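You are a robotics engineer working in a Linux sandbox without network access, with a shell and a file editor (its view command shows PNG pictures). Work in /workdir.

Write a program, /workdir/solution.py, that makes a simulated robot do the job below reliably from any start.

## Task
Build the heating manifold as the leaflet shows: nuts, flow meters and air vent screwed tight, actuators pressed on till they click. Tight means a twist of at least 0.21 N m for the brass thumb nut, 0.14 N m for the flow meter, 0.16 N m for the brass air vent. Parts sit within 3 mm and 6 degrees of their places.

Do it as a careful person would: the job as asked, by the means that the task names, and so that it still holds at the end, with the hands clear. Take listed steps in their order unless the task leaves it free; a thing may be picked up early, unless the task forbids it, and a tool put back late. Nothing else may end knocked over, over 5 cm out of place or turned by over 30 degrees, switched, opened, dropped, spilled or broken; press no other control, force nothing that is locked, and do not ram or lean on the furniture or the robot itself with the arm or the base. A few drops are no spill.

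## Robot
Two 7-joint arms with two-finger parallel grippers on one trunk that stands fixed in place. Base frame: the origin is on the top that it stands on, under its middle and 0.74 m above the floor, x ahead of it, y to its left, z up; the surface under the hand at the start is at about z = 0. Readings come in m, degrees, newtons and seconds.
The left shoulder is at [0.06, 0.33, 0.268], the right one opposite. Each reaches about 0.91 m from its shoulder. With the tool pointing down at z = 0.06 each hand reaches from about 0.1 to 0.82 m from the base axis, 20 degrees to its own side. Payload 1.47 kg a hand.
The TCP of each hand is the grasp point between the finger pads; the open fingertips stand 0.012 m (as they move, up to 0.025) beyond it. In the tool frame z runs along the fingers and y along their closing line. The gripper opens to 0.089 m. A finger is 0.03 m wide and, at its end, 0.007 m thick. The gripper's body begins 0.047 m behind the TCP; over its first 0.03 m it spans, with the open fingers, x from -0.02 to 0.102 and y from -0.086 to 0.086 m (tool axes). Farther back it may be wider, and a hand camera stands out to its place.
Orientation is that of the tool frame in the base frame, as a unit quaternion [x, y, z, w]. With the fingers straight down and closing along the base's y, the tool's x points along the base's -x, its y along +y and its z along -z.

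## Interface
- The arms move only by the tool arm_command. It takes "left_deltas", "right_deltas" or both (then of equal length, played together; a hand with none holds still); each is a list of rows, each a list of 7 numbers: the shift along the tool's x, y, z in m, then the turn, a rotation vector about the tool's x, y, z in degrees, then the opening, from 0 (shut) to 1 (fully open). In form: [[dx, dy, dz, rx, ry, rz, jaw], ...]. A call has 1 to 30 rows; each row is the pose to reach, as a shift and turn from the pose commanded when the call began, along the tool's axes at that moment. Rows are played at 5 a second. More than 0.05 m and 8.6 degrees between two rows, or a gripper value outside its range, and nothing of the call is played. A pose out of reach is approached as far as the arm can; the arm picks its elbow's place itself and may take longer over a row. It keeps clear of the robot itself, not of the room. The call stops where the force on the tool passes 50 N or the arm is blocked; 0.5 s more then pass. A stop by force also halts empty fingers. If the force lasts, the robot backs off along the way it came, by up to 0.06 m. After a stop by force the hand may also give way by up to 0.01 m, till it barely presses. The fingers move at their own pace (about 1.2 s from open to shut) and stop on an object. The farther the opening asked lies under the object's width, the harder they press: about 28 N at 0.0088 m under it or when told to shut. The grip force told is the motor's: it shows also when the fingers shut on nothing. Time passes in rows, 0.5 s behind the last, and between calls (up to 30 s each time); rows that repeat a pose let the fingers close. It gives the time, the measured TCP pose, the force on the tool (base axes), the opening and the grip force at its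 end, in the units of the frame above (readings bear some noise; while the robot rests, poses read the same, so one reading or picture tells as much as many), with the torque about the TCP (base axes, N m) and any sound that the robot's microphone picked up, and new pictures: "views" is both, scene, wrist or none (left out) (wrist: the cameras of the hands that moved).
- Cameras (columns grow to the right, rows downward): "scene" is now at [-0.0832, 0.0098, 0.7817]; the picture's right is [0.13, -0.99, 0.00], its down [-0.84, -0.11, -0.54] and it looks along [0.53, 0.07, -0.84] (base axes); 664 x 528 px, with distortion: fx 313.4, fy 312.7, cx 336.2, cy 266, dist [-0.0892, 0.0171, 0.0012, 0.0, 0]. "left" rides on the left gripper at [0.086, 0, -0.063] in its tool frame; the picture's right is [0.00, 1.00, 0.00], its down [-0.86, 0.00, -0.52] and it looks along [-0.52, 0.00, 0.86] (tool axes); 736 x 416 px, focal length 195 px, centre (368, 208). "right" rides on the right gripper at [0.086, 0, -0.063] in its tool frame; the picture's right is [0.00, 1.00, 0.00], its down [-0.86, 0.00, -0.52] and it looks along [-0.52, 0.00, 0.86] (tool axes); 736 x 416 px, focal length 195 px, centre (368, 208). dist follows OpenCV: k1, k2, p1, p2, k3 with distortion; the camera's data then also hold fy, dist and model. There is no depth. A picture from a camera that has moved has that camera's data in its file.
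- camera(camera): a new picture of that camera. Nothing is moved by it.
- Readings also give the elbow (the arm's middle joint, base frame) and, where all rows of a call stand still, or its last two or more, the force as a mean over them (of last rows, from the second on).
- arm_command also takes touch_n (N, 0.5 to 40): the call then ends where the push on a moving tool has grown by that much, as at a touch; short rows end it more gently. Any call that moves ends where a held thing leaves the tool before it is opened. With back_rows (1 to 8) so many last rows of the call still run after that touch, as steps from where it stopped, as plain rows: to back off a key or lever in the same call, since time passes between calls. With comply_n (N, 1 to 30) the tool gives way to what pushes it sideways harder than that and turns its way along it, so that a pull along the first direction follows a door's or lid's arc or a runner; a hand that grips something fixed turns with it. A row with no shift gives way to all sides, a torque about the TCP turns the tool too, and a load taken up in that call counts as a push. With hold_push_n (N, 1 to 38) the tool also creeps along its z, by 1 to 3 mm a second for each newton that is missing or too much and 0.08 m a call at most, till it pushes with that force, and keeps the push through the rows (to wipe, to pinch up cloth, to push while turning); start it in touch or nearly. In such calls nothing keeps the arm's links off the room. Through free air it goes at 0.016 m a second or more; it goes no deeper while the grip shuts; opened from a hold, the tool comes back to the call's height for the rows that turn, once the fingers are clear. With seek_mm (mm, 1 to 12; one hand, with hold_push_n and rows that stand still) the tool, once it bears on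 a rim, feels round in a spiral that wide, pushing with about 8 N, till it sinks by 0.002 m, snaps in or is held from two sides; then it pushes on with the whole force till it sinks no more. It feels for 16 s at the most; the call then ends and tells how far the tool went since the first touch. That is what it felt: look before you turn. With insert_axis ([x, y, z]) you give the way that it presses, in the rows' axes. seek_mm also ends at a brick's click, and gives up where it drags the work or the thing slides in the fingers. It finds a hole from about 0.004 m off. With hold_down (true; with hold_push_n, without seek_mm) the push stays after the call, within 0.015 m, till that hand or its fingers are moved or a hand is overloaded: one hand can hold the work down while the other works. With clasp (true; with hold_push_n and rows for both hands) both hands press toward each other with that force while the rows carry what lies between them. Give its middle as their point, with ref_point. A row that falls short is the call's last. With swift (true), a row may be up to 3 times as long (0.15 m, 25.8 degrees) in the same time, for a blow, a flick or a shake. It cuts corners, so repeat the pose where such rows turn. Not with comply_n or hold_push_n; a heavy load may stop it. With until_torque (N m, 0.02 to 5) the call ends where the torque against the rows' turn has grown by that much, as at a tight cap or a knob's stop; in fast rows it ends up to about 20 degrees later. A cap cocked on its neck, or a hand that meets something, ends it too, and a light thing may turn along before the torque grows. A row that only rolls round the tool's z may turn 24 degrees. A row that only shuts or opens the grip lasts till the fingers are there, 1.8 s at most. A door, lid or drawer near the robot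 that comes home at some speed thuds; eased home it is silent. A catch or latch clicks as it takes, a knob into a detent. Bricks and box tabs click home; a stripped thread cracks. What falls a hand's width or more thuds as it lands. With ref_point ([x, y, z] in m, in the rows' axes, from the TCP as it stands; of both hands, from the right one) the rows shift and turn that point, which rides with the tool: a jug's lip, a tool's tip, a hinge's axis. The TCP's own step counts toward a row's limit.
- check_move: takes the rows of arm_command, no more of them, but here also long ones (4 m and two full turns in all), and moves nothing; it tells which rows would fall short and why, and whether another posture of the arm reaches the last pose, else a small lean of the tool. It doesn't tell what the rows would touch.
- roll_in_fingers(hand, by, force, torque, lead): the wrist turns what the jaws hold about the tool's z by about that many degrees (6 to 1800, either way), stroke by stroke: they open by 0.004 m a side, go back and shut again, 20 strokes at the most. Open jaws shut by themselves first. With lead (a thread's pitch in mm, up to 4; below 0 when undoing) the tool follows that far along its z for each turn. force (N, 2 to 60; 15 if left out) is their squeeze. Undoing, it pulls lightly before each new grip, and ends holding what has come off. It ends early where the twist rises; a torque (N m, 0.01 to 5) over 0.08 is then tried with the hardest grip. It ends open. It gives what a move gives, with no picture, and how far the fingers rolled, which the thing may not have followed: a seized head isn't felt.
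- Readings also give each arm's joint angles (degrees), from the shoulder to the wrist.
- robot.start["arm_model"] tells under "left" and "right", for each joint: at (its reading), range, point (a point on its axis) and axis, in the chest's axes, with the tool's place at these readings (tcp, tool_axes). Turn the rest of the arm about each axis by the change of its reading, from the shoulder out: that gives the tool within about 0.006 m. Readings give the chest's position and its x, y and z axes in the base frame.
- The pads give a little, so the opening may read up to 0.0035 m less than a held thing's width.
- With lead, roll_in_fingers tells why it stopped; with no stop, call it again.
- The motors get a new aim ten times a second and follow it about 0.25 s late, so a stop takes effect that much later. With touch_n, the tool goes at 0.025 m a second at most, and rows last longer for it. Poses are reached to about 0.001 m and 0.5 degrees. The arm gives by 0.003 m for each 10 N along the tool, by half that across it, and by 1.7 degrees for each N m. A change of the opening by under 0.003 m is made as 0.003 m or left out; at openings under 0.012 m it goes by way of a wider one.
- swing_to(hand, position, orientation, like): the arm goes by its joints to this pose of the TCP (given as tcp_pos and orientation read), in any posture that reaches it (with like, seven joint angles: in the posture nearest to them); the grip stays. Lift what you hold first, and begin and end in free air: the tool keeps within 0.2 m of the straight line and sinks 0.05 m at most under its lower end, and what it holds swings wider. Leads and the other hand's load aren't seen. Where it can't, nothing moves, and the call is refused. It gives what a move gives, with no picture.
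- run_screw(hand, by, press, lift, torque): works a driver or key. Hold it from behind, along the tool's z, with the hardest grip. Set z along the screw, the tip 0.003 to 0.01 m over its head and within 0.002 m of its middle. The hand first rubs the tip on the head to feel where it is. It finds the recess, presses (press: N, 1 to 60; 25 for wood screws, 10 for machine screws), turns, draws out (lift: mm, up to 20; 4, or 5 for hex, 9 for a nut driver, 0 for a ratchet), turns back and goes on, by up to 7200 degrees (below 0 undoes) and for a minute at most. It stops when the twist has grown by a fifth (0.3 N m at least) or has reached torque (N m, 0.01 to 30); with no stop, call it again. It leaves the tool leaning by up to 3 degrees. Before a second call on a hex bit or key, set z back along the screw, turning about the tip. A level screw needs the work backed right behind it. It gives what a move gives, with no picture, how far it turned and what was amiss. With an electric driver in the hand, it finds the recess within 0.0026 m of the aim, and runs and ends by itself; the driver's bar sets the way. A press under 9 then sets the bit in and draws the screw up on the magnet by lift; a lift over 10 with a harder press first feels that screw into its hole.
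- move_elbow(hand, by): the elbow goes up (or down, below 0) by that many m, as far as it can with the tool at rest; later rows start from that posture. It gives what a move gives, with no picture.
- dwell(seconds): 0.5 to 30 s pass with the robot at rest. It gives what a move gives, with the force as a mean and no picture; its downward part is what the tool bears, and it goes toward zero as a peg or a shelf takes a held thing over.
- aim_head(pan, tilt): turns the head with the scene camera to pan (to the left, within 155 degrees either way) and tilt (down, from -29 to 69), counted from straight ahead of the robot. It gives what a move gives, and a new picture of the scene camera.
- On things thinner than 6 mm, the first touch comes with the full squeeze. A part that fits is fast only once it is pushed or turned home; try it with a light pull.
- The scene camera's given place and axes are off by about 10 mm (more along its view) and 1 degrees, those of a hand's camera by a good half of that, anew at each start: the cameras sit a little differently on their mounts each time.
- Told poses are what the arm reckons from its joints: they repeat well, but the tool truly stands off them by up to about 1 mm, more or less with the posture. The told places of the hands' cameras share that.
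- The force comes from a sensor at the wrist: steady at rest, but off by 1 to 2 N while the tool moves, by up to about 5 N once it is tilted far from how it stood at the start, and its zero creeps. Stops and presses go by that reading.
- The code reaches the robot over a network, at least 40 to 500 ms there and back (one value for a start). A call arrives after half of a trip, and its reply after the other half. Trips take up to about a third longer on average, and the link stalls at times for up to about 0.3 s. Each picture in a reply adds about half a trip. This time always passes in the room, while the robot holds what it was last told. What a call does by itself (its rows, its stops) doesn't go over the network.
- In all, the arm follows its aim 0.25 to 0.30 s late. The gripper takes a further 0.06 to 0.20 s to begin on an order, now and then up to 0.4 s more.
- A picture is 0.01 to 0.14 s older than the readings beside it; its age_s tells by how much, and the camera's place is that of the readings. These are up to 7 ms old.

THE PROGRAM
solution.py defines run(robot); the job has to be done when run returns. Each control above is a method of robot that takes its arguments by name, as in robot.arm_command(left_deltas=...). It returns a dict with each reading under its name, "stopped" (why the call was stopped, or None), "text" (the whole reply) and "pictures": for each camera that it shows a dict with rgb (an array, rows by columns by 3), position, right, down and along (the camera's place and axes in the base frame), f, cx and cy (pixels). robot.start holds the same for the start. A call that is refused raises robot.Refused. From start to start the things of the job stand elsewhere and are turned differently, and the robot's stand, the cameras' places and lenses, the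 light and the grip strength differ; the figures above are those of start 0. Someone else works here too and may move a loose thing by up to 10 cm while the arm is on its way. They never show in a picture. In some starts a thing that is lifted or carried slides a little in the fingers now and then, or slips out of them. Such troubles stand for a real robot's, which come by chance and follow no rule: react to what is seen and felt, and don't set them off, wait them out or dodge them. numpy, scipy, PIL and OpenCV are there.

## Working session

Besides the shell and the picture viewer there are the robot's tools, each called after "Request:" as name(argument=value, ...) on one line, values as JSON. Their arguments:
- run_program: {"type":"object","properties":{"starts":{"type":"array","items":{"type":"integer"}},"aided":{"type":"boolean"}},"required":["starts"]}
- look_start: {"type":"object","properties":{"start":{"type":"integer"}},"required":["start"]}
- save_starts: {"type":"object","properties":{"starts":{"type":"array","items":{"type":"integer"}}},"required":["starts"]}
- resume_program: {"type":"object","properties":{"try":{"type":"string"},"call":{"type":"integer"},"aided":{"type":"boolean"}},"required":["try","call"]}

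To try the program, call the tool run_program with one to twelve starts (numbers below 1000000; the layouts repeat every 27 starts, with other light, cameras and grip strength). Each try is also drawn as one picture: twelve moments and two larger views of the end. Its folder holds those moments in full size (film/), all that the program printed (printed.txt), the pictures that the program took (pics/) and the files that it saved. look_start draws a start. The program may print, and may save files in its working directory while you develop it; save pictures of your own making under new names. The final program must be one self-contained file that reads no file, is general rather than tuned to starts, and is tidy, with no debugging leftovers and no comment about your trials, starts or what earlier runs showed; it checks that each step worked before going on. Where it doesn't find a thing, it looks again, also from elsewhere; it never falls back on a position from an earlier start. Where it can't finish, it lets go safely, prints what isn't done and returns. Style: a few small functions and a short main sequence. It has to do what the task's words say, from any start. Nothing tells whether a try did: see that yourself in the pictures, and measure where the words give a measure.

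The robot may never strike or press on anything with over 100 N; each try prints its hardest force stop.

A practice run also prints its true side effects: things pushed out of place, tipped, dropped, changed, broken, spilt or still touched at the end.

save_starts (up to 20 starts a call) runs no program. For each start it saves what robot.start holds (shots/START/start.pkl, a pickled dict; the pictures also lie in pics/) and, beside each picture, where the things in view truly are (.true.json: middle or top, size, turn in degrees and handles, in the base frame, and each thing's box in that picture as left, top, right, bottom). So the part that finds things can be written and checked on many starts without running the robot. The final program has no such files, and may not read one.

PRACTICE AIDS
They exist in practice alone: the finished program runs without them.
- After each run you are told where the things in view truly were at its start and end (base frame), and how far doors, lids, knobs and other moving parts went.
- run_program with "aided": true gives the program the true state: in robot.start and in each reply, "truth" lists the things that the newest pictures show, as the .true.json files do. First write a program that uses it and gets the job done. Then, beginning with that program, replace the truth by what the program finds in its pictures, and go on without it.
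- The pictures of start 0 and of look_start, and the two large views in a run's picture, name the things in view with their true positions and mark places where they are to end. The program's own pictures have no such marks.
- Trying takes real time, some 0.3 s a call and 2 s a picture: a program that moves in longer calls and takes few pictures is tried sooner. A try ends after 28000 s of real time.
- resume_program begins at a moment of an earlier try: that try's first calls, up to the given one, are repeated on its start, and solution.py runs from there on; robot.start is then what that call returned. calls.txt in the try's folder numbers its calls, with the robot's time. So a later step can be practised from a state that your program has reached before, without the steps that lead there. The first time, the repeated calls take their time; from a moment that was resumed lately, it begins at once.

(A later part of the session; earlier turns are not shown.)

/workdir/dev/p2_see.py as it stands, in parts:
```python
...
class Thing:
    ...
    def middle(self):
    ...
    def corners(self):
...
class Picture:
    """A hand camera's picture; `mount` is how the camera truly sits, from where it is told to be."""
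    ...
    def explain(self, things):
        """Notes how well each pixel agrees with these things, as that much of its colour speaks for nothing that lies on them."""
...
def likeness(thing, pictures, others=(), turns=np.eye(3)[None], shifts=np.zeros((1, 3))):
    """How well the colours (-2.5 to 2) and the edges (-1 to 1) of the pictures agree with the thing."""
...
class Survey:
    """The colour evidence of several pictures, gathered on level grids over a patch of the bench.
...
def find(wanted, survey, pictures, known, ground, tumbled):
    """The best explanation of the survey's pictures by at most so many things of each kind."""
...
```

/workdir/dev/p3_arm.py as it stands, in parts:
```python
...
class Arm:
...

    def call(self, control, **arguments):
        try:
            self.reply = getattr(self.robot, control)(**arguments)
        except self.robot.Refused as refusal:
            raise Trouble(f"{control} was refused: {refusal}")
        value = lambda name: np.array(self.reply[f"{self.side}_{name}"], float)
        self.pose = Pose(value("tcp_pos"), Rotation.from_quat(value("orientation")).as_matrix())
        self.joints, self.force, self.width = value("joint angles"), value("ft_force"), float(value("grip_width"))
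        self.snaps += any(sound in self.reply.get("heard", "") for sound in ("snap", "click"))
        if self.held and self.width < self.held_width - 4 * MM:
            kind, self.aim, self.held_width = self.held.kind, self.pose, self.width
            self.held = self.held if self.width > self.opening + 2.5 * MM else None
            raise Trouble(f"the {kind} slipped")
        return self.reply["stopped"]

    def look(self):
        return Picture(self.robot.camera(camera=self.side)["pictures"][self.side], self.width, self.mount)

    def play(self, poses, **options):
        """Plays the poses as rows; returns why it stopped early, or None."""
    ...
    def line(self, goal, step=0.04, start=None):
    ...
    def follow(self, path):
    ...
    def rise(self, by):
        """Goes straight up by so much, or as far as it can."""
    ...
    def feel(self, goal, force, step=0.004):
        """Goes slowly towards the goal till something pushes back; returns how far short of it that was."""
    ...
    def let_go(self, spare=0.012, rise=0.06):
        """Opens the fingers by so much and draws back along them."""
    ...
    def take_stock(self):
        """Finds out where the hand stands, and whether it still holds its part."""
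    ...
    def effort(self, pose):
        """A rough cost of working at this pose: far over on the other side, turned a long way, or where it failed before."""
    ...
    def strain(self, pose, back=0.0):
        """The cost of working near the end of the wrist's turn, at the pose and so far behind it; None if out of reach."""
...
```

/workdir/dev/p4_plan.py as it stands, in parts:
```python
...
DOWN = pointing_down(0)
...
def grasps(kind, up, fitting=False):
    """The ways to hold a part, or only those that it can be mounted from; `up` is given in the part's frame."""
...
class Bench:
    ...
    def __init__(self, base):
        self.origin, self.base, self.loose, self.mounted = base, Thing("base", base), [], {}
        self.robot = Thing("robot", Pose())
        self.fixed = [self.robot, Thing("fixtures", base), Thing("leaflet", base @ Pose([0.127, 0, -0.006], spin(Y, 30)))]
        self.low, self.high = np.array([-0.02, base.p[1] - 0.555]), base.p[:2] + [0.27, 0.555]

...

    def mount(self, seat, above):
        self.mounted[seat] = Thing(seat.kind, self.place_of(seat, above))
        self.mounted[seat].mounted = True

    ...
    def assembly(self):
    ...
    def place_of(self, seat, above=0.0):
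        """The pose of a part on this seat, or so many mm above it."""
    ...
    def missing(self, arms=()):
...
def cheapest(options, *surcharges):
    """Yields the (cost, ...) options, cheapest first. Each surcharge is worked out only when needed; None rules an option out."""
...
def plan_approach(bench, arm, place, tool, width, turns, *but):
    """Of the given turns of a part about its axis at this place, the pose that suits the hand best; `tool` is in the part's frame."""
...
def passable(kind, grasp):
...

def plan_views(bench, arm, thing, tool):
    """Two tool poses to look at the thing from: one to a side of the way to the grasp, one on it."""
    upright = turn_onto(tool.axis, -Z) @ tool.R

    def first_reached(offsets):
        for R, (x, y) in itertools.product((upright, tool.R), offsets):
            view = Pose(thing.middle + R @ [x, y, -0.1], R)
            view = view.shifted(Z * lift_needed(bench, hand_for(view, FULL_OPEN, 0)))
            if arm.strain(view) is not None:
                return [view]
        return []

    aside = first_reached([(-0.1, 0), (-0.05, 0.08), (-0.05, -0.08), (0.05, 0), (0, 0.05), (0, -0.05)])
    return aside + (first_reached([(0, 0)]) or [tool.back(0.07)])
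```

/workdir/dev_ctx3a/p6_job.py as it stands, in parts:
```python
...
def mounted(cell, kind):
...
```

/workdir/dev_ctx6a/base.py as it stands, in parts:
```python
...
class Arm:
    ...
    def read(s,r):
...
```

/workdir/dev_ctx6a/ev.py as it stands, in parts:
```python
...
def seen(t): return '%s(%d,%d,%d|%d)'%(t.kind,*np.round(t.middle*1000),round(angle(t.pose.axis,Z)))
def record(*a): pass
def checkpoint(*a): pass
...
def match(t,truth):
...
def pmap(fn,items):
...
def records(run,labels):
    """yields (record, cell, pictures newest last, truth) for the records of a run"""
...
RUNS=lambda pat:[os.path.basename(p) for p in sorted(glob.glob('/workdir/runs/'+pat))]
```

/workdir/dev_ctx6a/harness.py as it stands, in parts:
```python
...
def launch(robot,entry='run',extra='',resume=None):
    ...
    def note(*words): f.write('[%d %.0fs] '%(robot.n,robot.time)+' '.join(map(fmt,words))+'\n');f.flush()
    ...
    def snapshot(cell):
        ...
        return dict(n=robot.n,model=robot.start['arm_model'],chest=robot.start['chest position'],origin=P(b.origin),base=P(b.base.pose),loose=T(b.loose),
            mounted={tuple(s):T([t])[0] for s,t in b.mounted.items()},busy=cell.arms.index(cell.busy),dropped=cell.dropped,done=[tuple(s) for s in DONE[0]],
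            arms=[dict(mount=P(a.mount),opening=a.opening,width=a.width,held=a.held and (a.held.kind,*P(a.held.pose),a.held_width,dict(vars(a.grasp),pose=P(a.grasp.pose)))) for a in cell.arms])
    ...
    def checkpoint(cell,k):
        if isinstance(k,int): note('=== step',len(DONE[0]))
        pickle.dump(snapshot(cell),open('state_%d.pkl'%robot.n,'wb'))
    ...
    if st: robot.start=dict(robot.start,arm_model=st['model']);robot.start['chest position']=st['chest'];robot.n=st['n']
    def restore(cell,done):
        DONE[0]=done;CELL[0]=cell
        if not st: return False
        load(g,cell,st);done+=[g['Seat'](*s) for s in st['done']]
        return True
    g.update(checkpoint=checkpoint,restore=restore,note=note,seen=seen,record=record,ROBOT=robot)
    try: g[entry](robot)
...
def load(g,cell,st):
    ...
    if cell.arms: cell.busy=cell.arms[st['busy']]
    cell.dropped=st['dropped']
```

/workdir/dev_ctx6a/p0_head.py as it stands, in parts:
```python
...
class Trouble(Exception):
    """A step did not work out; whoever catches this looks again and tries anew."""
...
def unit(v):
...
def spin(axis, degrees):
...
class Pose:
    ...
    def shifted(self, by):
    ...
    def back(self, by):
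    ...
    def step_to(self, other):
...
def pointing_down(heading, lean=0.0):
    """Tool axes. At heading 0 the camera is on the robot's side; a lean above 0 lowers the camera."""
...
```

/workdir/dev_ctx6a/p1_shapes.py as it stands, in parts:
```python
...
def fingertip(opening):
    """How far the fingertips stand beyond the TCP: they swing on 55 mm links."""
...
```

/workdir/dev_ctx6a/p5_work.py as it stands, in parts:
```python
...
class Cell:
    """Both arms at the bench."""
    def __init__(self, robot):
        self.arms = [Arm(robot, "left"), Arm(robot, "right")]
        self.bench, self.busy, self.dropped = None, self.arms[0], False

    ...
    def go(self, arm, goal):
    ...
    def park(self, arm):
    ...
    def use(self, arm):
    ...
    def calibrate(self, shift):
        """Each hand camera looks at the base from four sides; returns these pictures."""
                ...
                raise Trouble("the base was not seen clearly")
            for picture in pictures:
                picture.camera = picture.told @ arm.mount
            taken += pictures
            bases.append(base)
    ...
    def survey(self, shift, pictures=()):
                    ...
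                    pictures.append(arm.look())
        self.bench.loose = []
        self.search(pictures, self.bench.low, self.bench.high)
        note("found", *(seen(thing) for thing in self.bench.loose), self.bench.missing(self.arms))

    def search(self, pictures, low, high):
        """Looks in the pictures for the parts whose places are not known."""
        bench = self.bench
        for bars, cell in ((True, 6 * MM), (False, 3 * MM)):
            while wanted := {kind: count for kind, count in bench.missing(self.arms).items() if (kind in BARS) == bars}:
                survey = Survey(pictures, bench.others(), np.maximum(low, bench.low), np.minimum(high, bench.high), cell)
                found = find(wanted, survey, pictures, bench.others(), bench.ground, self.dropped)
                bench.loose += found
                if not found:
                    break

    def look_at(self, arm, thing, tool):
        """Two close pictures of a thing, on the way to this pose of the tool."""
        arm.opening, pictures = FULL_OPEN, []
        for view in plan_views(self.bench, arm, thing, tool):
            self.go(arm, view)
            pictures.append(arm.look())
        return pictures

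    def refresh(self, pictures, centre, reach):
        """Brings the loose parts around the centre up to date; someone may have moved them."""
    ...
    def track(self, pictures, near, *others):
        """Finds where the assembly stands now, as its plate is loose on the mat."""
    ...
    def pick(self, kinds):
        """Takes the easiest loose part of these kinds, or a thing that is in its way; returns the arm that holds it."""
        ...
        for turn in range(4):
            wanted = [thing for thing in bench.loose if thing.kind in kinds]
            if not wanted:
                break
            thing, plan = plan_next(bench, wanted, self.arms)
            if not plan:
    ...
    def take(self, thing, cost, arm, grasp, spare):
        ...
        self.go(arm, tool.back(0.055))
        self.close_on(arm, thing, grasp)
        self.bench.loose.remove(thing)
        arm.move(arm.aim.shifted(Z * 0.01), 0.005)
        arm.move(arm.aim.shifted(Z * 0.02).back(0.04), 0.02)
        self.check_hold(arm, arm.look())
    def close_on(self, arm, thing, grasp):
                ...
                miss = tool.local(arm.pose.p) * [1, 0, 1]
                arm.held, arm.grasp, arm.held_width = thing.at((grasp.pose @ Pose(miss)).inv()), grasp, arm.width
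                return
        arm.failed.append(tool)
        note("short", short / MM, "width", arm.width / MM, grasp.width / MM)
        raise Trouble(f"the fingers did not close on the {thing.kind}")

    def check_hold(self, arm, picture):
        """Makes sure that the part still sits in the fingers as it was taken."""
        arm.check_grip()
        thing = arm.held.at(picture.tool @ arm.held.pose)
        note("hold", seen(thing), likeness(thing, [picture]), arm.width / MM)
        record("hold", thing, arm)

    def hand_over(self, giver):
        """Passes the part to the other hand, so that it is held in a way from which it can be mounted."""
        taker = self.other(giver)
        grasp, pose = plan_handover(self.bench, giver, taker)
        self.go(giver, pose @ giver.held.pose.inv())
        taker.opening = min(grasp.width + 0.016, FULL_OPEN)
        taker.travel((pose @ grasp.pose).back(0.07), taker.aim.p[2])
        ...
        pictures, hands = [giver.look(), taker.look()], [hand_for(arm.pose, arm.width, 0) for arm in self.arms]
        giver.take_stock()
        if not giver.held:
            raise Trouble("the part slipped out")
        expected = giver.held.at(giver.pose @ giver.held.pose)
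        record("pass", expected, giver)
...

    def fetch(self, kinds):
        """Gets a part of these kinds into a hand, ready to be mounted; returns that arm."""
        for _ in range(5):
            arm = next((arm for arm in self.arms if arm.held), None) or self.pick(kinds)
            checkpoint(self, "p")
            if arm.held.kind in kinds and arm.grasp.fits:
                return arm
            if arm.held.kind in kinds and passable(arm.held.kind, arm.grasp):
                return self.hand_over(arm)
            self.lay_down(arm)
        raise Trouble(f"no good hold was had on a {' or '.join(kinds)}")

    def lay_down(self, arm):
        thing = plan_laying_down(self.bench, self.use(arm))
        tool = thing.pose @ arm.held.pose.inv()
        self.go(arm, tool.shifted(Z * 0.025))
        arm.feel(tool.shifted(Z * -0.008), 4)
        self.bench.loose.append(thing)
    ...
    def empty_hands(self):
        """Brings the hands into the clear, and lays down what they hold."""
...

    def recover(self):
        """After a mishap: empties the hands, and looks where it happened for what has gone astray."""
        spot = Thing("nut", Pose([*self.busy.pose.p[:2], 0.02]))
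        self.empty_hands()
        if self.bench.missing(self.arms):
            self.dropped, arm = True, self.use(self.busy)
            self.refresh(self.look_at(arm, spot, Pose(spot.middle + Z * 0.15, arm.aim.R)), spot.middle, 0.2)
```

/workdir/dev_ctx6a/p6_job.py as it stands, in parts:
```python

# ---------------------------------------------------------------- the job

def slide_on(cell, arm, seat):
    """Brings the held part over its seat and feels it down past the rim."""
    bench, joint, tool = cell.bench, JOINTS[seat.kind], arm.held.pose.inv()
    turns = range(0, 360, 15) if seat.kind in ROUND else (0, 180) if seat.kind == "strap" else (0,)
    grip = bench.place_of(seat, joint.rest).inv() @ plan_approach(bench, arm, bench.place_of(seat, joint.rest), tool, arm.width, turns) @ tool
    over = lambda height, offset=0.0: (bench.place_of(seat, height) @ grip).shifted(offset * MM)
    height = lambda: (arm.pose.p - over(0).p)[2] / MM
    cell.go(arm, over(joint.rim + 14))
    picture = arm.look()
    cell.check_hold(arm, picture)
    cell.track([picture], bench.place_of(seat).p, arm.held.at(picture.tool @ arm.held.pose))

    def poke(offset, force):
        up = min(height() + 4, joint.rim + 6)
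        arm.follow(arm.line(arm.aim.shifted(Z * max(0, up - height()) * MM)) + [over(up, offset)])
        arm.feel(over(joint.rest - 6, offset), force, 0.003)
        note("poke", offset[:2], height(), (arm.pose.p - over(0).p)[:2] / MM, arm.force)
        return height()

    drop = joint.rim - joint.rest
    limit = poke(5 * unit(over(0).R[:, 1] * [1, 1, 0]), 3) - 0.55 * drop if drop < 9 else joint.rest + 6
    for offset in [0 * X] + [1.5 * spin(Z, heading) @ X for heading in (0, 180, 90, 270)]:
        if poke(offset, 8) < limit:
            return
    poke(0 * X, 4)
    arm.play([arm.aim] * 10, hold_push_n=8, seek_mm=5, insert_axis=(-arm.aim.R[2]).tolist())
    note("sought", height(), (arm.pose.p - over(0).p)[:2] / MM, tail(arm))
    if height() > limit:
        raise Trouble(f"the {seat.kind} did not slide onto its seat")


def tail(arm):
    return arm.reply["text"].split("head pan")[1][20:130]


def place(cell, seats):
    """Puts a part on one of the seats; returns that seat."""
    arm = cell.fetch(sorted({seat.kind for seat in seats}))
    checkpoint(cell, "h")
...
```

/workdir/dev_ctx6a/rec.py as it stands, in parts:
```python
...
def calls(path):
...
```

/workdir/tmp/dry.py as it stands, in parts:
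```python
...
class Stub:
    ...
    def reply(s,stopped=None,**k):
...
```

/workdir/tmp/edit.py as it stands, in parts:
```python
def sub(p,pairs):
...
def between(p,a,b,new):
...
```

```bash
cd /workdir; cat > tmp/e1.py <<'EOF'
exec(open('/workdir/tmp/edit.py').read())
sub('dev/p3_arm.py',[
('''    def call(self, control, **arguments):
        try:
            self.reply = getattr(self.robot, control)(**arguments)
        except self.robot.Refused as refusal:
            raise Trouble(f"{control} was refused: {refusal}")
''','''    def ask(self, control, **arguments):
        try:
            return getattr(self.robot, control)(**arguments)
        except self.robot.Refused as refusal:
            raise Trouble(f"{control} was refused: {refusal}")

    def call(self, control, **arguments):
        """Uses a control and takes in its readings; returns why it stopped, or None."""
        self.reply = self.ask(control, **arguments)
'''),
('''        return Picture(self.robot.camera(camera=self.side)["pictures"][self.side], self.width, self.mount)
''','''        return Picture(self.ask("camera", camera=self.side)["pictures"][self.side], self.width, self.mount)

    def downward(self):
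        """The way in which a part would slide between the pads, in the tool's axes."""
        return unit(-self.pose.R[2] * [1, 0, 1])
'''),
])
sub('dev/p4_plan.py',[
('''        self.origin, self.base, self.loose, self.mounted = base, Thing("base", base), [], {}
''','''        self.origin, self.base, self.loose, self.mounted, self.fast = base, Thing("base", base), [], {}, set()
'''),
('''    def mount(self, seat, above):
        self.mounted[seat] = Thing(seat.kind, self.place_of(seat, above))
''','''    def due(self, kinds):
        """The loose things that may be taken next for a part of these kinds; what lies in the way comes first."""
        blocking = list(filter(self.in_the_way, self.loose))
        return [thing for thing in blocking if thing.kind not in kinds] or blocking or [thing for thing in self.loose if thing.kind in kinds]

    def mount(self, seat, lengthwise=0.0):
        """Notes that a part is on this seat: at its final place if it is fast, else where it rests."""
        place = self.place_of(seat, JOINTS[seat.kind].rest * (seat not in self.fast))
        self.mounted[seat] = Thing(seat.kind, place @ Pose(X * lengthwise))
'''),
('''def plan_views(bench, arm, thing, tool):''','''def plan_overhead(arm, point):
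    """A pose in which the hand points down at the point, turned as little as may be."""
    poses = [(lean, Pose(point, pointing_down(heading, lean))) for heading in range(0, 360, 15) for lean in (0, -25, 25)]
    for _, pose in cheapest([(arm.effort(pose) + abs(lean), pose) for lean, pose in poses], lambda pose: arm.strain(pose.back(0.1))):
        return pose.back(0.03)
    return arm.aim


def plan_views(bench, arm, thing, tool):'''),
])
between('dev/p5_work.py','    def search(self','    def look_at(','''    def search(self, pictures, low, high):
        """Looks in the pictures for the parts whose places are not known: on the bench and, after a drop, on the assembly."""
        bench, centre = self.bench, self.bench.base.pose.p[:2]
        areas = [(bench.assembly, bench.low, bench.high, bench.floors)]
        if self.dropped and bench.mounted:
            areas.append(([], centre - (0.11, 0.18), centre + (0.11, 0.18), lambda grid: [(z, True) for z in np.arange(0.015, 0.115, 0.012)]))
        for (hidden, near, far, floors), (bars, cell) in itertools.product(areas, ((True, 6 * MM), (False, 3 * MM))):
            near, far = np.maximum(low, near), np.minimum(high, far)
            while (far > near + 0.03).all() and (wanted := {kind: n for kind, n in bench.missing(self.arms).items() if (kind in BARS) == bars}):
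                for picture in pictures:
                    picture.explain(bench.assembly)
                survey = Survey(pictures, bench.fixed + hidden + bench.loose, near, far, floors, cell)
                found = find(wanted, survey, pictures, bench.others(), bench.ground, self.dropped)
                bench.loose += found
                if not found:
                    break

''')
sub('dev/p5_work.py',[
('''        bench = self.bench
        for old in sorted(''','''        bench = self.bench
        for picture in pictures:
            picture.explain(bench.assembly)
        for old in sorted('''),
('''                for picture in pictures:
                    picture.explain(bench.assembly)
                survey =''','''                survey ='''),
('''        self.bench.loose = []
        self.search(''','''        self.bench.loose = []
        for picture in pictures:
            picture.explain(self.bench.assembly)
        self.search('''),
('''            wanted = [thing for thing in bench.loose if thing.kind in kinds]
            if not wanted:
                break
''','''            if not (wanted := bench.due(kinds)):
                break
'''),
('''        self.close_on(arm, thing, grasp)
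        self.bench.loose.remove(thing)
''','''        self.bench.loose.remove(thing)
        self.close_on(arm, thing, grasp)
'''),
('''grasp, arm.width
                return
''','''grasp, arm.width
                arm.hanging = arm.downward()
                return
'''),
('''        giver.take_stock()
        if not giver.held:
            raise Trouble("the part slipped out")
''','''        giver.take_stock()
        self.check_hold(giver, pictures[0])
'''),
('''        arm.feel(tool.shifted(Z * -0.008), 4)''','''        arm.feel(tool.shifted(Z * -0.008), 4, 0.002)'''),
])
between('dev/p5_work.py','    def check_hold(','    def hand_over(','''    def check_hold(self, arm, picture):
        """Looks whether the part has slid in the fingers, in one of the ways that it has hung since the last look."""
        thing, ways = arm.held.at(picture.tool @ arm.held.pose), (arm.hanging, unit(arm.hanging + arm.downward()), arm.downward())
        slides = np.array([way * by * MM for way in ways for by in range(19)])
        colours, edges = likeness(thing, [picture], [], np.eye(3)[None], slides @ picture.tool.R.T)
        scores = colours + 2 * edges
        record("hold", thing, arm)
        note("hold", seen(thing), colours[0], edges[0], arm.width / MM, *(["SLID", slides[scores.argmax()] / MM, scores.max() - scores[0]] * int(scores.max() > scores[0] + 0.3)))
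        if scores.max() > scores[0] + 0.3:
            arm.held.pose = arm.held.pose.shifted(0.8 * slides[scores.argmax()])
        arm.hanging = arm.downward()

''')
between('dev/p5_work.py','    def fetch(','    def lay_down(','''    def fetch(self, kinds):
        """Clears the site and gets a part of these kinds into a hand, ready to be mounted; returns that arm."""
        for _ in range(7):
            arm = next((arm for arm in self.arms if arm.held), None) or self.pick(kinds)
            checkpoint(self, "p")
            if arm.held.kind in kinds and not any(map(self.bench.in_the_way, self.bench.loose)):
                if arm.grasp.fits:
                    return arm
                if passable(arm.held.kind, arm.grasp):
                    return self.hand_over(arm)
            self.lay_down(arm)
        raise Trouble(f"no good hold was had on a {' or '.join(kinds)}")

''')
between('dev/p5_work.py','    def recover(',None,'''    def recover(self):
        """After a mishap: empties the hands, and looks for what has gone astray, where it happened and around the assembly."""
        spots = [np.r_[self.busy.pose.p[:2], 0.02], *self.bench.base.pose([[0, 0.08, 0.05], [0, -0.08, 0.05]])]
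        self.empty_hands()
        for spot in spots:
            if self.bench.missing(self.arms):
                self.dropped, arm = True, self.use(self.busy)
                self.refresh(self.look_at(arm, Thing("nut", Pose(spot)), plan_overhead(arm, spot + Z * 0.05)), spot, 0.2)
''')
sub('dev/p5_work.py',[('''self.bench, self.busy, self.dropped = None, self.arms[0], False''','''self.bench, self.busy, self.dropped, self.rolled = None, self.arms[0], False, {}''')])
open('dev/p6_job.py','w').write('''

# ---------------------------------------------------------------- the job

def slide_on(cell, arm, seat):
    """Brings the held part over its seat and feels it down past the rim."""
    bench, joint = cell.bench, JOINTS[seat.kind]
    turns = range(0, 360, 15) if seat.kind in ROUND else (0, 180) if seat.kind == "strap" else (0,)
    resting = bench.place_of(seat, joint.rest)
    turn = resting.inv() @ plan_approach(bench, arm, resting, arm.held.pose.inv(), arm.width, turns)
    over = lambda height, offset=0.0: (bench.place_of(seat, height) @ turn @ arm.held.pose.inv()).shifted(offset * MM)
    height = lambda: (arm.pose.p - over(0).p)[2] / MM

    def poke(offset, force):
        up = min(height() + 4, joint.rim + 6)
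        arm.follow(arm.line(arm.aim.shifted(Z * max(0, up - height()) * MM)) + [over(up, offset)])
        arm.feel(over(joint.rest - 6, offset), force, 0.003)
        note("poke", offset[:2], height(), (arm.pose.p - over(0).p)[:2] / MM, arm.force)
        return height()

    for first in (0, 45):
        arm.rise(max(0, joint.rim + 10 - height()) * MM * bool(first))
        cell.go(arm, over(joint.rim + 18))
        picture = arm.look()
        cell.check_hold(arm, picture)
        cell.track([picture], bench.place_of(seat).p, arm.held.at(picture.tool @ arm.held.pose))
        drop = joint.rim - joint.rest
        limit = poke(5 * unit(over(0).R[:, 1] * [1, 1, 0]), 3) - 0.55 * drop if drop < 9 else joint.rest + 6
        for offset in [0 * X] + [1.5 * spin(Z, first + heading) @ X for heading in (0, 180, 90, 270)]:
            if poke(offset, 8) < limit:
                return
    poke(0 * X, 4)
    arm.play([arm.aim] * 10, hold_push_n=8, seek_mm=5, insert_axis=(-arm.aim.R[2]).tolist())
    note("sought", height(), (arm.pose.p - over(0).p)[:2] / MM, tail(arm))
    if height() > limit:
        raise Trouble(f"the {seat.kind} did not slide onto its seat")


def tail(arm):
    return arm.reply["text"].split("head pan")[1][20:130]


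def place(cell, seats):
    """Puts a part on one of the seats; returns that seat."""
    arm = cell.fetch(sorted({seat.kind for seat in seats}))
    checkpoint(cell, "h")
    seat = next(seat for seat in seats if seat.kind == arm.held.kind)
    cell.rolled[seat], arm.snaps = 0.0, 0
    slide_on(cell, arm, seat)
    cell.bench.mount(seat)
    arm.let_go(0.010)
    checkpoint(cell, "s")
    return seat


def inspect(cell, seat):
    """Makes sure that the part sits on its seat; if it does not, it counts as loose again."""
    bench, arm, part = cell.bench, cell.busy, cell.bench.mounted[seat]
    pictures = cell.look_at(arm, part, plan_overhead(arm, part.middle))
    del bench.mounted[seat]
    cell.track(pictures, part.middle, part)
    record("confirm", part, arm)
    others = bench.others()
    bench.mount(seat)
    part = bench.mounted[seat]
    leeway = (0.0005, 0.0005, 0.002, 1e-5, 1e-5, 1e-5) if seat.kind in ROUND else (0.004, 0.001, 0.002, 0.02, 0.02, 0.05)
    found = fit(part, pictures, others, leeway, axes=part.pose.R)
    off, clearness = part.pose.step_to(found.pose), likeness(found, pictures, others)[1][0]
    note("inspect", seen(found), off[:3] / MM, np.degrees(off[3:]), clearness)
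    if clearness < 0.2 or np.linalg.norm(off[:2]) > 2.2 * MM or np.linalg.norm(off[3:]) > np.radians(4.5):
        del bench.mounted[seat]
        bench.fast.discard(seat)
        bench.loose += [found] * int(clearness >= 0.2)
        raise Trouble(f"the {seat.kind} does not sit on its seat")
    bench.mount(seat, off[0] * (seat.kind in BARS))


def reach_over(cell, arm, part, tool, width):
    """Brings the hand over a mounted part, turned so that it has room; returns the tool's pose at the part."""
    goal = plan_approach(cell.bench, arm, part.pose, tool, width, range(0, 360, 15), part) @ tool
    cell.go(arm, goal.back(0.05))
    return goal


def tighten(cell, arm, seat):
    """Screws the part down till it holds well over the twist that counts as tight, twice in a row."""
    part, joint = cell.bench.mounted[seat], JOINTS[seat.kind]
    grasp = min(grasps(seat.kind, Z, True), key=lambda grasp: grasp.cost)
    arm.opening = grasp.width + 0.012
    goal = reach_over(cell, arm, part, grasp.pose, grasp.width)
    travel, holds, rolled = 360 * joint.rest / joint.pitch, 0, 0.0
    if arm.feel(goal, 7) < 2.5 * MM:
        while holds < 2 and rolled < 1.6 * travel:
            why = arm.call("roll_in_fingers", hand=arm.side, by=min(travel, 1800), force=20, torque=1.5 * joint.tight, lead=joint.pitch)
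            arm.aim, arm.opening = arm.pose, arm.width
            note("roll", arm.pose.p / MM, tail(arm))
            rolled += arm.reply["fingers rolled"]
            holds = holds + 1 if why and "torque" in why else 0
            if why and not holds:
                break
    cell.rolled[seat] += rolled
    arm.let_go(0.004)
    if holds < 2 or cell.rolled[seat] < 0.5 * travel:
        arm.failed.append(goal)
        raise Trouble(f"the {seat.kind} did not get tight")


def click_on(cell, arm, seat):
    """Presses on the part's top with the shut fingers, harder and harder and giving way sideways, till it clicks."""
    part = cell.bench.mounted[seat]
    arm.opening = 0.014
    goal = reach_over(cell, arm, part, Pose(Z * (part.shape.corners[:, 2].max() + fingertip(arm.opening)), DOWN), arm.opening)
    arm.feel(goal.back(-0.008), 5, 0.003)
    touch, drift = arm.pose.p, 0.0
    for force in range(10, 39, 4):
        if not arm.snaps:
            arm.play([arm.aim.shifted(-drift)] * 6, hold_push_n=force)
            drift = (arm.pose.p - touch - 0.15 * MM * arm.force) * [1, 1, 0]
            note("press", force, arm.pose.p / MM, arm.force, drift / MM, tail(arm))
    arm.rise(0.04)
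    if not arm.snaps:
        arm.failed.append(goal)
        raise Trouble(f"the {seat.kind} did not click")


def secure(cell, seat):
    """Checks the part on its seat and makes it fast."""
    joint = JOINTS[seat.kind]
    inspect(cell, seat)
    if joint.rest:
        (tighten if joint.pitch else click_on)(cell, cell.busy, seat)
        cell.bench.mounted[seat].pose = cell.bench.place_of(seat)
    cell.bench.fast.add(seat)


def carry_out(cell, step, mishaps):
    """Fills the seats of one step of the leaflet, and looks them all over. After a mishap it first takes stock."""
    bench = cell.bench
    if mishaps:
        cell.recover()
        if mishaps % 4 == 0 or any(seat.kind in bench.missing() for seat in step):
            cell.survey(0.02 * (mishaps % 3 - 1))
    while seats := [seat for seat in step if seat not in bench.fast]:
        checkpoint(cell, -1)
        secure(cell, next((seat for seat in seats if seat in bench.mounted), None) or place(cell, seats))
    for seat in step:
        inspect(cell, seat)


def persist(action, tries):
    """Calls the action, with the number of mishaps so far, till it works."""
    for mishaps in range(tries):
        try:
            return action(mishaps)
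        except Trouble as trouble:
            note("TROUBLE", trouble)
            if mishaps == tries - 1:
                raise


def run(robot):
    cell = Cell(robot)
    try:
        if not restore(cell):
            persist(lambda mishaps: cell.survey(0.0, cell.calibrate(0.015 * mishaps * (-1) ** mishaps)), 4)
        for step in remaining(LEAFLET):
            persist(functools.partial(carry_out, cell, step), 8 + 2 * len(step))
        print("The manifold is built.")
    except Trouble as trouble:
        print(f"Stopped: {trouble}.")
        print("Not done:", ", ".join(seat.kind for step in LEAFLET for seat in step if not cell.bench or seat not in cell.bench.fast))
        with contextlib.suppress(Trouble):
            persist(lambda _: cell.empty_hands(), 3)
    for arm in cell.arms:
        with contextlib.suppress(Trouble):
            persist(lambda _: cell.park(arm), 2)
''')
sub('dev/harness.py',[
("done=[tuple(s) for s in DONE[0]]","done=[tuple(s) for s in b.fast],rolled={tuple(s):r for s,r in cell.rolled.items()}"),
("note('=== step',len(DONE[0]))","note('=== step',len(cell.bench.fast))"),
("""    def restore(cell,done):
        DONE[0]=done;CELL[0]=cell
        if not st: return False
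        load(g,cell,st);done+=[g['Seat'](*s) for s in st['done']]
""","""    def remaining(steps): return [s for s in steps if not set(s)<=CELL[0].bench.fast]
    def restore(cell):
        CELL[0]=cell
        if not st: return False
        load(g,cell,st)
"""),
("g.update(checkpoint=","g.update(remaining=remaining,checkpoint="),
("    cell.dropped=st['dropped']","""    cell.dropped=st['dropped'];b.fast={g['Seat'](*s) for s in st['done']};cell.rolled={s:0. for s in b.mounted};cell.rolled.update({g['Seat'](*s):r for s,r in st.get('rolled',{}).items()})
    for t in b.mounted.values(): t.mounted=True"""),
])
EOF
python3 tmp/e1.py
cat > tmp/insp1.py <<'EOF'
"""new inspect numbers on recorded confirm pictures"""
exec(open('/workdir/dev/ev.py').read())
def job(run):
    out=[]
    for r,c,t,pics,truth in records(run,('confirm',)):
        b=c.bench;seat=min((s for st in LEAFLET for s in st if s.kind==t.kind),key=lambda s:np.linalg.norm(b.place_of(s).p-t.pose.p))
        h=(t.pose.p-b.place_of(seat).p)[2]/MM;others=b.others();part=t.at(b.place_of(seat,h))
        leeway = (0.0005, 0.0005, 0.002, 1e-5, 1e-5, 1e-5) if seat.kind in ROUND else (0.004, 0.001, 0.002, 0.02, 0.02, 0.05)
        f=fit(part,pics,others,leeway,axes=part.pose.R);off=part.pose.step_to(f.pose);u=match(part,truth)
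        out.append((run[-3:],r['n'],t.kind,round(h),off*[1e3,1e3,1e3,57.3,57.3,57.3],np.ravel(likeness(f,pics,others)),None if u is None else np.r_[(u['centre']-part.middle)@part.pose.R*1e3,u['tilt']]))
    return out
res=[x for o in pmap(job,RUNS('023_*')) for x in o];pickle.dump(res,open('/workdir/tmp/insp1.pkl','wb'))
np.set_printoptions(precision=1,suppress=True,linewidth=200)
for k in PARTS:
    for h in sorted({x[3] for x in res if x[2]==k}):
        xs=[x for x in res if x[2]==k and x[3]==h];o=np.array([x[4] for x in xs]);l=np.array([x[5] for x in xs])
        print(k,h,len(xs),'med',np.median(o,0),'lo',o.min(0),'hi',o.max(0),'edge',np.sort(l[:,1])[:3].round(2).tolist(),'col',np.sort(l[:,0])[:3].round(2).tolist())
for x in res:
    if x[2] not in ROUND and (np.abs(x[4][:3]).max()>1.2 or np.abs(x[4][3:]).max()>1.2) or x[5][1]<.3: print(*x)
EOF
export OMP_NUM_THREADS=1 OPENBLAS_NUM_THREADS=1; time python3 tmp/insp1.py
```

```text
red bar 0 12 med [ 0.2  0.7  0.5 -0.  -0.  -0.1] lo [-0.9 -0.5 -0.3 -0.3 -0.5 -0.4] hi [1.7 1.  3.1 0.2 1.8 0.2] edge [0.11, 0.51, 0.52] col [0.92, 1.63, 1.7]
blue bar 0 12 med [-0.   0.6  0.5 -0.1 -0.1 -0.1] lo [-1.3 -0.5 -1.3 -0.4 -0.8 -0.5] hi [1.4 1.1 1.  0.2 0.3 0.2] edge [0.48, 0.49, 0.49] col [1.58, 1.71, 1.72]
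strap 0 21 med [ 0.6 -0.1 -0.3  0.  -0.3 -0. ] lo [-0.9 -1.4 -0.7 -0.5 -0.8 -0.4] hi [1.6 0.8 2.6 0.4 0.3 0.3] edge [0.53, 0.54, 0.55] col [1.92, 1.97, 1.97]
nut 0 20 med [ 0.  -0.  -0.5  0.   0.   0. ] lo [-0.1 -0.7 -1.5 -0.  -0.  -0. ] hi [0.4 0.4 1.  0.  0.  0. ] edge [0.43, 0.45, 0.45] col [1.38, 1.38, 1.47]
nut 5 2 med [-0.  -0.2  0.3  0.  -0.   0. ] lo [-0.1 -0.7 -0.4 -0.  -0.   0. ] hi [0.1 0.2 0.9 0.  0.  0. ] edge [0.47, 0.54] col [1.61, 1.85]
nut 6 18 med [-0.  -0.2 -0.8  0.   0.  -0. ] lo [-0.3 -0.6 -2.1 -0.  -0.  -0. ] hi [ 0.2  0.2 -0.   0.   0.   0. ] edge [0.44, 0.46, 0.46] col [1.59, 1.61, 1.62]
meter 0 23 med [-0.1  0.2 -0.9  0.   0.  -0. ] lo [-0.5 -0.2 -2.1 -0.  -0.  -0. ] hi [0.3 0.5 0.7 0.  0.  0. ] edge [0.32, 0.32, 0.33] col [0.82, 0.83, 0.85]
meter 5 24 med [-0.1  0.1 -0.3  0.   0.  -0. ] lo [-0.6 -0.6 -1.5 -0.  -0.  -0. ] hi [0.5 0.4 0.7 0.  0.  0. ] edge [-0.05, 0.32, 0.35] col [0.69, 0.84, 0.88]
collar 0 21 med [-0.1 -0.  -0.8 -0.  -0.   0. ] lo [-0.7 -0.7 -1.4 -0.  -0.  -0. ] hi [0.5 0.4 1.6 0.  0.  0. ] edge [0.44, 0.47, 0.54] col [1.82, 1.92, 1.93]
vent 0 6 med [-0.2  0.1  0.1 -0.  -0.  -0. ] lo [-0.4 -0.1 -1.4 -0.  -0.  -0. ] hi [0.3 0.3 0.7 0.  0.  0. ] edge [0.37, 0.4, 0.41] col [1.4, 1.43, 1.61]
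vent 5 6 med [-0.2  0.1 -0.5 -0.  -0.  -0. ] lo [-0.4 -0.2 -1.2 -0.  -0.  -0. ] hi [0.2 0.3 0.8 0.  0.  0. ] edge [0.33, 0.35, 0.4] col [1.41, 1.48, 1.52]
actuator 0 37 med [ 0.2 -0.  -1.5  0.  -0.   0. ] lo [-1.4 -0.5 -2.5 -0.  -0.  -0. ] hi [ 1.4  0.7 -0.2  0.   0.   0. ] edge [0.46, 0.48, 0.48] col [1.72, 1.74, 1.74]
actuator 2 18 med [ 0.2  0.1 -2.4 -0.   0.   0. ] lo [-1.5 -0.3 -3.3 -0.  -0.  -0. ] hi [ 1.3  0.3 -0.7  0.   0.   0. ] edge [0.45, 0.49, 0.5] col [1.74, 1.79, 1.82]
red thermometer 0 6 med [-0.1 -0.3 -0.6  0.  -0.   0. ] lo [-0.5 -0.7 -1.4 -0.  -0.   0. ] hi [ 0.8  0.1 -0.2  0.   0.   0. ] edge [0.62, 0.66, 0.66] col [1.96, 1.97, 1.97]
blue thermometer 0 6 med [-0.3 -0.1 -1.1  0.  -0.   0. ] lo [-0.5 -0.8 -1.6 -0.  -0.   0. ] hi [ 0.5  0.4 -0.8  0.   0.   0. ] edge [0.6, 0.63, 0.69] col [1.95, 1.95, 1.96]
135 70 red bar 0 [ 1.7  0.7  0.4 -0.1 -0.5  0.2] [1.7 0.6] [2.3 1.3 0.5 0. ]
135 182 strap 0 [ 1.5 -0.  -0.  -0.  -0.4  0.2] [2.  0.6] [ 1.2 -0.9 -0.   0. ]
136 70 blue bar 0 [-0.8  0.6 -1.3 -0.1 -0.8  0.1] [1.7 0.5] [-1.   0.9  0.5  0. ]
136 116 strap 0 [ 0.6  0.8  1.3 -0.1  0.3  0.1] [1.9 0.5] [-1.2  0.5 -0.   0. ]
136 137 strap 0 [ 1.6 -1.4 -0.5  0.2 -0.1 -0.1] [2.  0.6] [ 0.4 -0.9 -0.   0. ]
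138 73 red bar 0 [0.5 0.6 3.1 0.2 1.8 0.2] [1.6 0.5] [0.5 0.  3.5 2. ]
138 108 blue bar 0 [-1.3 -0.5  1.   0.2  0.2  0.1] [1.8 0.5] [-0.2 -0.3  0.5  0. ]
138 221 strap 0 [-0.9  0.2  2.6 -0.5 -0.8  0.2] [2.  0.6] [-1.4  1.   2.   4. ]
138 339 meter 5 [-0.2  0.  -0.5  0.   0.  -0. ] [ 0.7 -0. ] [-11.6  -0.1  -7.   10. ]
140 71 blue bar 0 [ 1.4  0.6  0.7 -0.4 -0.1 -0.5] [1.8 0.5] [0.3 0.3 0.5 0. ]
147 132 strap 0 [ 1.4 -0.6 -0.1  0.1 -0.3 -0.2] [2.  0.7] [1.1 0.  0.  0. ]
148 71 red bar 0 [ 1.2  0.1  0.5  0.2 -0.1 -0.1] [1.8 0.5] [-0.4 -0.2  0.5  0. ]
152 82 red bar 0 [ 0.4 -0.5 -0.3 -0.3  0.   0. ] [0.9 0.1] [-1.8 -1.   7.5 14. ]
156 150 strap 0 [ 0.8 -1.4 -0.2  0.2 -0.3 -0.2] [2.  0.6] [ 0.4 -1.6 -0.   0. ]
real	0m22.631s
user	0m38.780s
sys	0m0.559s
```

```bash
cd /workdir; cat > tmp/insp2.py <<'EOF'
exec(open('/workdir/dev/ev.py').read())
np.set_printoptions(precision=1,suppress=True,linewidth=200)
res=pickle.load(open('/workdir/tmp/insp1.pkl','rb'))
for run in RUNS('023_*'):
    for r,c,t,pics,truth in records(run,('confirm',)):
        if t.kind in BARS:
            u=match(t,truth);base=[x for x in truth if 'base' in x['name']][0]
            if run.endswith('135') and t.kind=='red bar': print(base,u)
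            x=[x for x in res if x[0]==run[-3:] and x[1]==r['n']][0]
            print(run[-3:],t.kind,'true in base',(np.array(u['centre'])-base['centre'])[:2]*1e3,'base true-model',(np.array(base['centre'])-c.bench.base.pose.p)[:2]*1e3,'yaw',base['yaw'],'seen off y %.1f'%-x[4][0],r['side'])
        if t.kind=='strap': break
EOF
python3 tmp/insp2.py
```

```text
Traceback (most recent call last):
  File "/workdir/tmp/insp2.py", line 7, in <module>
    u=match(t,truth);base=[x for x in truth if 'base' in x['name']][0]
                          ~~~~~~~~~~~~~~~~~~~~~~~~~~~~~~~~~~~~~~~~~^^^
IndexError: list index out of range
```

```bash
cd /workdir; python3 - <<'EOF'
import sys;sys.path.insert(0,'dev')
import rec,collections
cs=rec.calls('runs/023_start135')
c=collections.Counter(t['name'] for x in cs for t in x[2].get('truth',[]))
print(c)
for x in cs:
    for t in x[2].get('truth',[]):
        if t['name'] not in ('red flow bar','blue return bar','clamp strap','red lock collar','brass thumb nut','flow meter','brass air vent','white actuator','red thermometer','blue thermometer'):
            print(t);break
    else: continue
    break
EOF
ls runs/023_start135 | grep -v -E "img_|state_" 
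```

```text
Counter({'red lock collar': 2322, 'flow meter': 2322, 'clamp strap': 1548, 'brass thumb nut': 1548, 'red flow bar': 774, 'blue return bar': 774, 'red thermometer': 774, 'blue thermometer': 774, 'brass air vent': 774, 'white actuator': 774})
calls.pkl
calls.txt
film
film.png
notes.txt
pics
printed.txt
records.pkl
solution.py
src.py
```

```bash
cd /workdir; cat > tmp/fin.py <<'EOF'
"""final truth relative to the nuts' midpoint"""
import sys;sys.path.insert(0,'/workdir/dev')
import rec,glob,numpy as np
np.set_printoptions(precision=1,suppress=True,linewidth=200)
for p in sorted(glob.glob('/workdir/runs/'+sys.argv[1]+'_*')):
    cs=rec.calls(p);T=[x[2]['truth'] for x in cs if x[2].get('truth')]
    if not T: continue
    T=T[-1];n=sorted((np.array(t['centre']) for t in T if 'nut' in t['name']),key=lambda c:c[1])
    if len(n)<2 or min(c[2] for c in n)<.09: continue
    o=(n[0]+n[1])/2*[1,1,0];y=(n[1]-n[0]);y/=np.linalg.norm(y);R=np.array([np.cross(y,[0,0,1]),y,[0,0,1]])
    print(p[-3:],(o*1e3)[:2],'yaw %.1f'%np.degrees(-y[0]),*(R@(np.array(t['centre'])-o)*1e3 for t in T if 'bar' in t['name'] or 'strap' in t['name']))
EOF
python3 tmp/fin.py 023; cat runs/023_start135/printed.txt | tail -5; grep -E "take|hold|track|poke" runs/023_start135/notes.txt | head -12 | cut -c1-200
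```

```text
135 [408.  50.] yaw -0.0 [46. -1. 60.] [-45.  -1.  60.] [  1. -89.  79.] [-1. 89. 79.]
136 [408.   0.] yaw -0.0 [46. -1. 60.] [-44.   2.  60.] [  2. -89.  79.] [ 1. 89. 79.]
138 [358.  50.] yaw -0.0 [ 46. -18.  60.] [-45.  -1.  60.] [-1.  85.6 79. ] [ -1.  -90.4  82. ]
140 [408.  50.] yaw -0.0 [46.  1. 60.] [-44.   0.  60.] [  1. -88.  79.] [ 0. 89. 79.]
141 [408. -50.] yaw -0.0 [45.  2. 60.] [-44.  -1.  60.] [  0. -87.  79.] [ 0. 88. 79.]
147 [408.   0.] yaw -0.0 [46. -1. 60.] [-44.   0.  60.] [ 1. 87. 79.] [  1. -88.  79.]
148 [408. -50.] yaw -0.0 [45.  0. 60.] [-44.   1.  60.] [ -1. -88.  79.] [ 1. 89. 79.]
150 [408.  50.] yaw -0.0 [46.  1. 60.] [-44.   2.  60.] [  1. -89.  79.] [ 1. 89. 79.]
156 [408.   0.] yaw -0.0 [45.  0. 60.] [-45.   1.  60.] [  0. -89.  79.] [ 0. 89. 79.]
158 [408.  50.] yaw -0.0 [45.  1. 60.] [-44.   1.  60.] [ 0. 89. 79.] [  1. -87.  79.]
The manifold is built.
[54 163s] take red bar(485,442,47|0){-0.1,-0.8,0.2|0} left tilt 0 cost 21 fits 1 spare 16
[60 173s] hold red bar(485,442,117|0){-0.2,-0.6,0.1|0} [1.56,0.0] 32
[62 178s] hold red bar(453,50,94|0){-0.2,-0.3,-0.3|0} [1.71,0.0] 32
[62 178s] track [0.17,0.03] 0.00775 base [407.8,50.0] [0.06,0.34]
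[64 183s] poke [0.0,0.0] 0.514 [0.69,-0.36] [0.2,0.0,-3.8]
[70 188s] track [-0.06,1.33] 0.0563 base [407.7,51.3] [0.79,0.64]
[74 194s] take blue bar(286,373,47|0){0.3,0.4,0.3|0} left tilt 0 cost 31 fits 1 spare 16
[80 204s] hold blue bar(285,372,116|0){0.7,-0.0,-0.3|0} [1.79,0.14] 32
[83 214s] hold blue bar(363,52,95|0){0.3,-1.3,-12.9|0} [1.06,0.16] 32
[83 214s] track [-0.17,-0.74] 0.00217 base [407.6,50.6] [0.2,0.56]
[85 217s] poke [0.0,0.0] 13.1 [0.05,-0.03] [0.5,0.2,-5.1]
[87 219s] poke [1.5,0.0] 13 [1.35,0.07] [0.0,-0.1,-4.8]
```

```bash
cd /workdir; cat > tmp/insp3.py <<'EOF'
"""inspect on seats that are still empty"""
exec(open('/workdir/dev/ev.py').read())
def job(run):
    out=[]
    for r,c,t,pics,truth in records(run,('confirm',)):
        b=c.bench;seat=min((s for st in LEAFLET for s in st if s.kind==t.kind),key=lambda s:np.linalg.norm(b.place_of(s).p-t.pose.p))
        b.mounted[seat]=t;t.mounted=True;k=[i for i,st in enumerate(LEAFLET) if seat in st][0]
        for s in LEAFLET[k]+(LEAFLET[k+1] if k<7 and all(x in b.mounted for x in LEAFLET[k]) else []):
            if s in b.mounted or np.linalg.norm((b.place_of(s).p-t.middle)[:2])>.11: continue
            others=b.others();part=Thing(s.kind,b.place_of(s,JOINTS[s.kind].rest))
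            leeway = (0.0005, 0.0005, 0.002, 1e-5, 1e-5, 1e-5) if s.kind in ROUND else (0.004, 0.001, 0.002, 0.02, 0.02, 0.05)
            f=fit(part,pics,others,leeway,axes=part.pose.R);out.append((s.kind,np.ravel(likeness(f,pics,others))))
    return out
res=[x for o in pmap(job,RUNS('023_*')) for x in o]
for k in PARTS:
    l=np.array([x[1] for x in res if x[0]==k])
    if len(l): print(k,len(l),'edge',np.sort(l[:,1])[-4:].round(2).tolist(),'col',np.sort(l[:,0])[-4:].round(2).tolist())
EOF
export OMP_NUM_THREADS=1 OPENBLAS_NUM_THREADS=1; time python3 tmp/insp3.py
cat > tmp/top4.py <<'EOF'
"""false positives of the search for a dropped part, when none is there"""
exec(open('/workdir/dev/ev.py').read())
def job(run):
    out=[]
    for k,(r,c,t,pics,truth) in enumerate(records(run,('confirm',))):
        if (k+int(run[-3:]))%4: continue
        b=c.bench;seat=min((s for st in LEAFLET for s in st if s.kind==t.kind),key=lambda s:np.linalg.norm(b.place_of(s).p-t.pose.p))
        b.mounted[seat]=t;t.mounted=True;c.dropped=True;c.arms=[]
        nxt=[s for st in LEAFLET for s in st if s not in b.mounted]
        if not nxt: continue
        b.missing=lambda arms,kind=nxt[0].kind,n=len(b.loose):{kind:1} if len(b.loose)==n else {}
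        n=len(b.loose);t0=time.process_time()
        for p in pics: p.explain(b.assembly)
        c.search(pics,t.middle[:2]-.2,t.middle[:2]+.2)
        out.append((run[-3:],r['n'],nxt[0].kind,[(seen(x),np.ravel(likeness(x,pics,b.others(x))).round(2).tolist()) for x in b.loose[n:]],round(time.process_time()-t0)))
    return out
res=[x for o in pmap(job,RUNS('023_*')) for x in o]
print(len(res),collections.Counter(x[2] for x in res),'cpu',np.mean([x[4] for x in res]),max(x[4] for x in res))
for x in res:
    if x[3]: print(*x)
EOF
time python3 tmp/top4.py
```

```text
red bar 5 edge [-0.0, 0.0, 0.09, 0.26] col [-0.68, -0.62, -0.6, 1.13]
blue bar 8 edge [0.03, 0.03, 0.04, 0.05] col [-0.59, -0.59, -0.58, -0.41]
strap 22 edge [0.1, 0.11, 0.13, 0.17] col [1.7, 1.7, 1.79, 1.81]
nut 10 edge [0.03, 0.03, 0.05, 0.05] col [-1.2, -1.14, -1.1, -1.05]
meter 92 edge [0.22, 0.22, 0.25, 0.25] col [0.9, 0.94, 0.98, 1.02]
collar 63 edge [0.26, 0.27, 0.3, 0.37] col [-0.96, -0.96, -0.94, -0.85]
actuator 54 edge [0.08, 0.08, 0.09, 0.1] col [-0.57, -0.55, -0.53, -0.52]
red thermometer 2 edge [0.07, 0.19] col [-1.11, -0.58]
blue thermometer 23 edge [0.17, 0.18, 0.2, 0.2] col [-0.82, -0.81, -0.68, -0.61]
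58 Counter({'meter': 13, 'actuator': 12, 'nut': 7, 'collar': 7, 'red thermometer': 6, 'strap': 5, 'vent': 3, 'blue bar': 3, 'red bar': 2}) cpu 2.4827586206896552 11
135 312 meter [('meter(478,-27,27|100)', [0.42, 0.27])] 2
136 734 red thermometer [('red thermometer(246,-48,24|0)', [0.66, 0.67])] 1
138 197 strap [('strap(436,105,24|91)', [0.6, 0.55])] 2
147 258 meter [('meter(398,-56,62|104)', [0.9, 0.23])] 2
150 124 strap [('strap(250,79,15|0)', [1.61, 0.6])] 2
real	0m22.357s
user	0m38.953s
sys	0m0.263s

real	1m28.303s
user	2m43.905s
sys	0m0.159s
```

```bash
cd /workdir; cat > tmp/lift1.py <<'EOF'
import sys;sys.path.insert(0,'/workdir/dev')
import rec,glob,re,collections,numpy as np
d=collections.defaultdict(list)
for p in sorted(glob.glob('/workdir/runs/'+sys.argv[1]+'_*')):
    cs=rec.calls(p);cs=[c for c in cs if 'refused' not in c[2]];L=open(p+'/notes.txt').read().split('\n')
    for a,b in zip(L,L[1:]):
        m=re.match(r'\[(\d+) \S+ take ([a-z ]+)\(.* (left|right) tilt (\d+)',a);h=re.match(r'\[(\d+) \S+ hold',b)
        if m and h:
            n=int(h[1]);f=lambda i:np.array(cs[i][2][m[3]+'_ft_force'])
            d[m[2]].append((round(f(n-2)[2]-f(n-5)[2],1),round(f(n-2)[2],1),p[-3:],n))
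for k,v in d.items(): print(k,len(v),sorted(v)[:3],sorted(v)[-1])
EOF
python3 tmp/lift1.py 023
```

```text
red bar 12 [(np.float64(-6.1), np.float64(-6.3), '150', 83), (np.float64(-6.0), np.float64(-5.8), '147', 61), (np.float64(-5.9), np.float64(-6.0), '138', 63)] (np.float64(-5.2), np.float64(-5.7), '136', 80)
blue bar 14 [(np.float64(-8.2), np.float64(-8.8), '138', 83), (np.float64(-6.0), np.float64(-5.9), '158', 60), (np.float64(-5.8), np.float64(-4.9), '135', 80)] (np.float64(2.1), np.float64(2.0), '153', 80)
strap 26 [(np.float64(-1.6), np.float64(-1.6), '150', 143), (np.float64(-1.1), np.float64(-1.3), '138', 119), (np.float64(-1.0), np.float64(-1.3), '136', 102)] (np.float64(-0.1), np.float64(0.3), '147', 101)
nut 24 [(np.float64(-1.2), np.float64(-1.2), '156', 160), (np.float64(-1.2), np.float64(-0.3), '135', 192), (np.float64(-0.9), np.float64(-1.1), '147', 159)] (np.float64(-0.2), np.float64(-0.1), '156', 193)
meter 116 [(np.float64(-1.2), np.float64(-1.6), '158', 121), (np.float64(-1.1), np.float64(-1.0), '147', 381), (np.float64(-1.0), np.float64(-1.5), '138', 765)] (np.float64(2.8), np.float64(3.7), '140', 299)
collar 24 [(np.float64(-1.1), np.float64(-1.3), '136', 416), (np.float64(-0.7), np.float64(-2.9), '158', 427), (np.float64(-0.5), np.float64(-0.4), '141', 367)] (np.float64(0.4), np.float64(-0.7), '136', 377)
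vent 6 [(np.float64(-1.4), np.float64(-3.7), '158', 471), (np.float64(-1.4), np.float64(-1.5), '150', 539), (np.float64(-1.3), np.float64(-1.3), '141', 435)] (np.float64(-0.7), np.float64(-1.4), '148', 461)
actuator 20 [(np.float64(-1.4), np.float64(-1.7), '136', 670), (np.float64(-1.3), np.float64(-3.5), '158', 518), (np.float64(-1.3), np.float64(-1.0), '148', 590)] (np.float64(-0.5), np.float64(-0.4), '150', 586)
red thermometer 7 [(np.float64(-0.8), np.float64(-0.9), '141', 690), (np.float64(-0.6), np.float64(-0.4), '148', 728), (np.float64(-0.5), np.float64(-1.0), '136', 314)] (np.float64(0.0), np.float64(-0.1), '150', 770)
blue thermometer 6 [(np.float64(-0.8), np.float64(-0.8), '148', 708), (np.float64(-0.6), np.float64(-0.9), '136', 774), (np.float64(-0.5), np.float64(-2.9), '158', 706)] (np.float64(-0.4), np.float64(-0.4), '141', 666)
```

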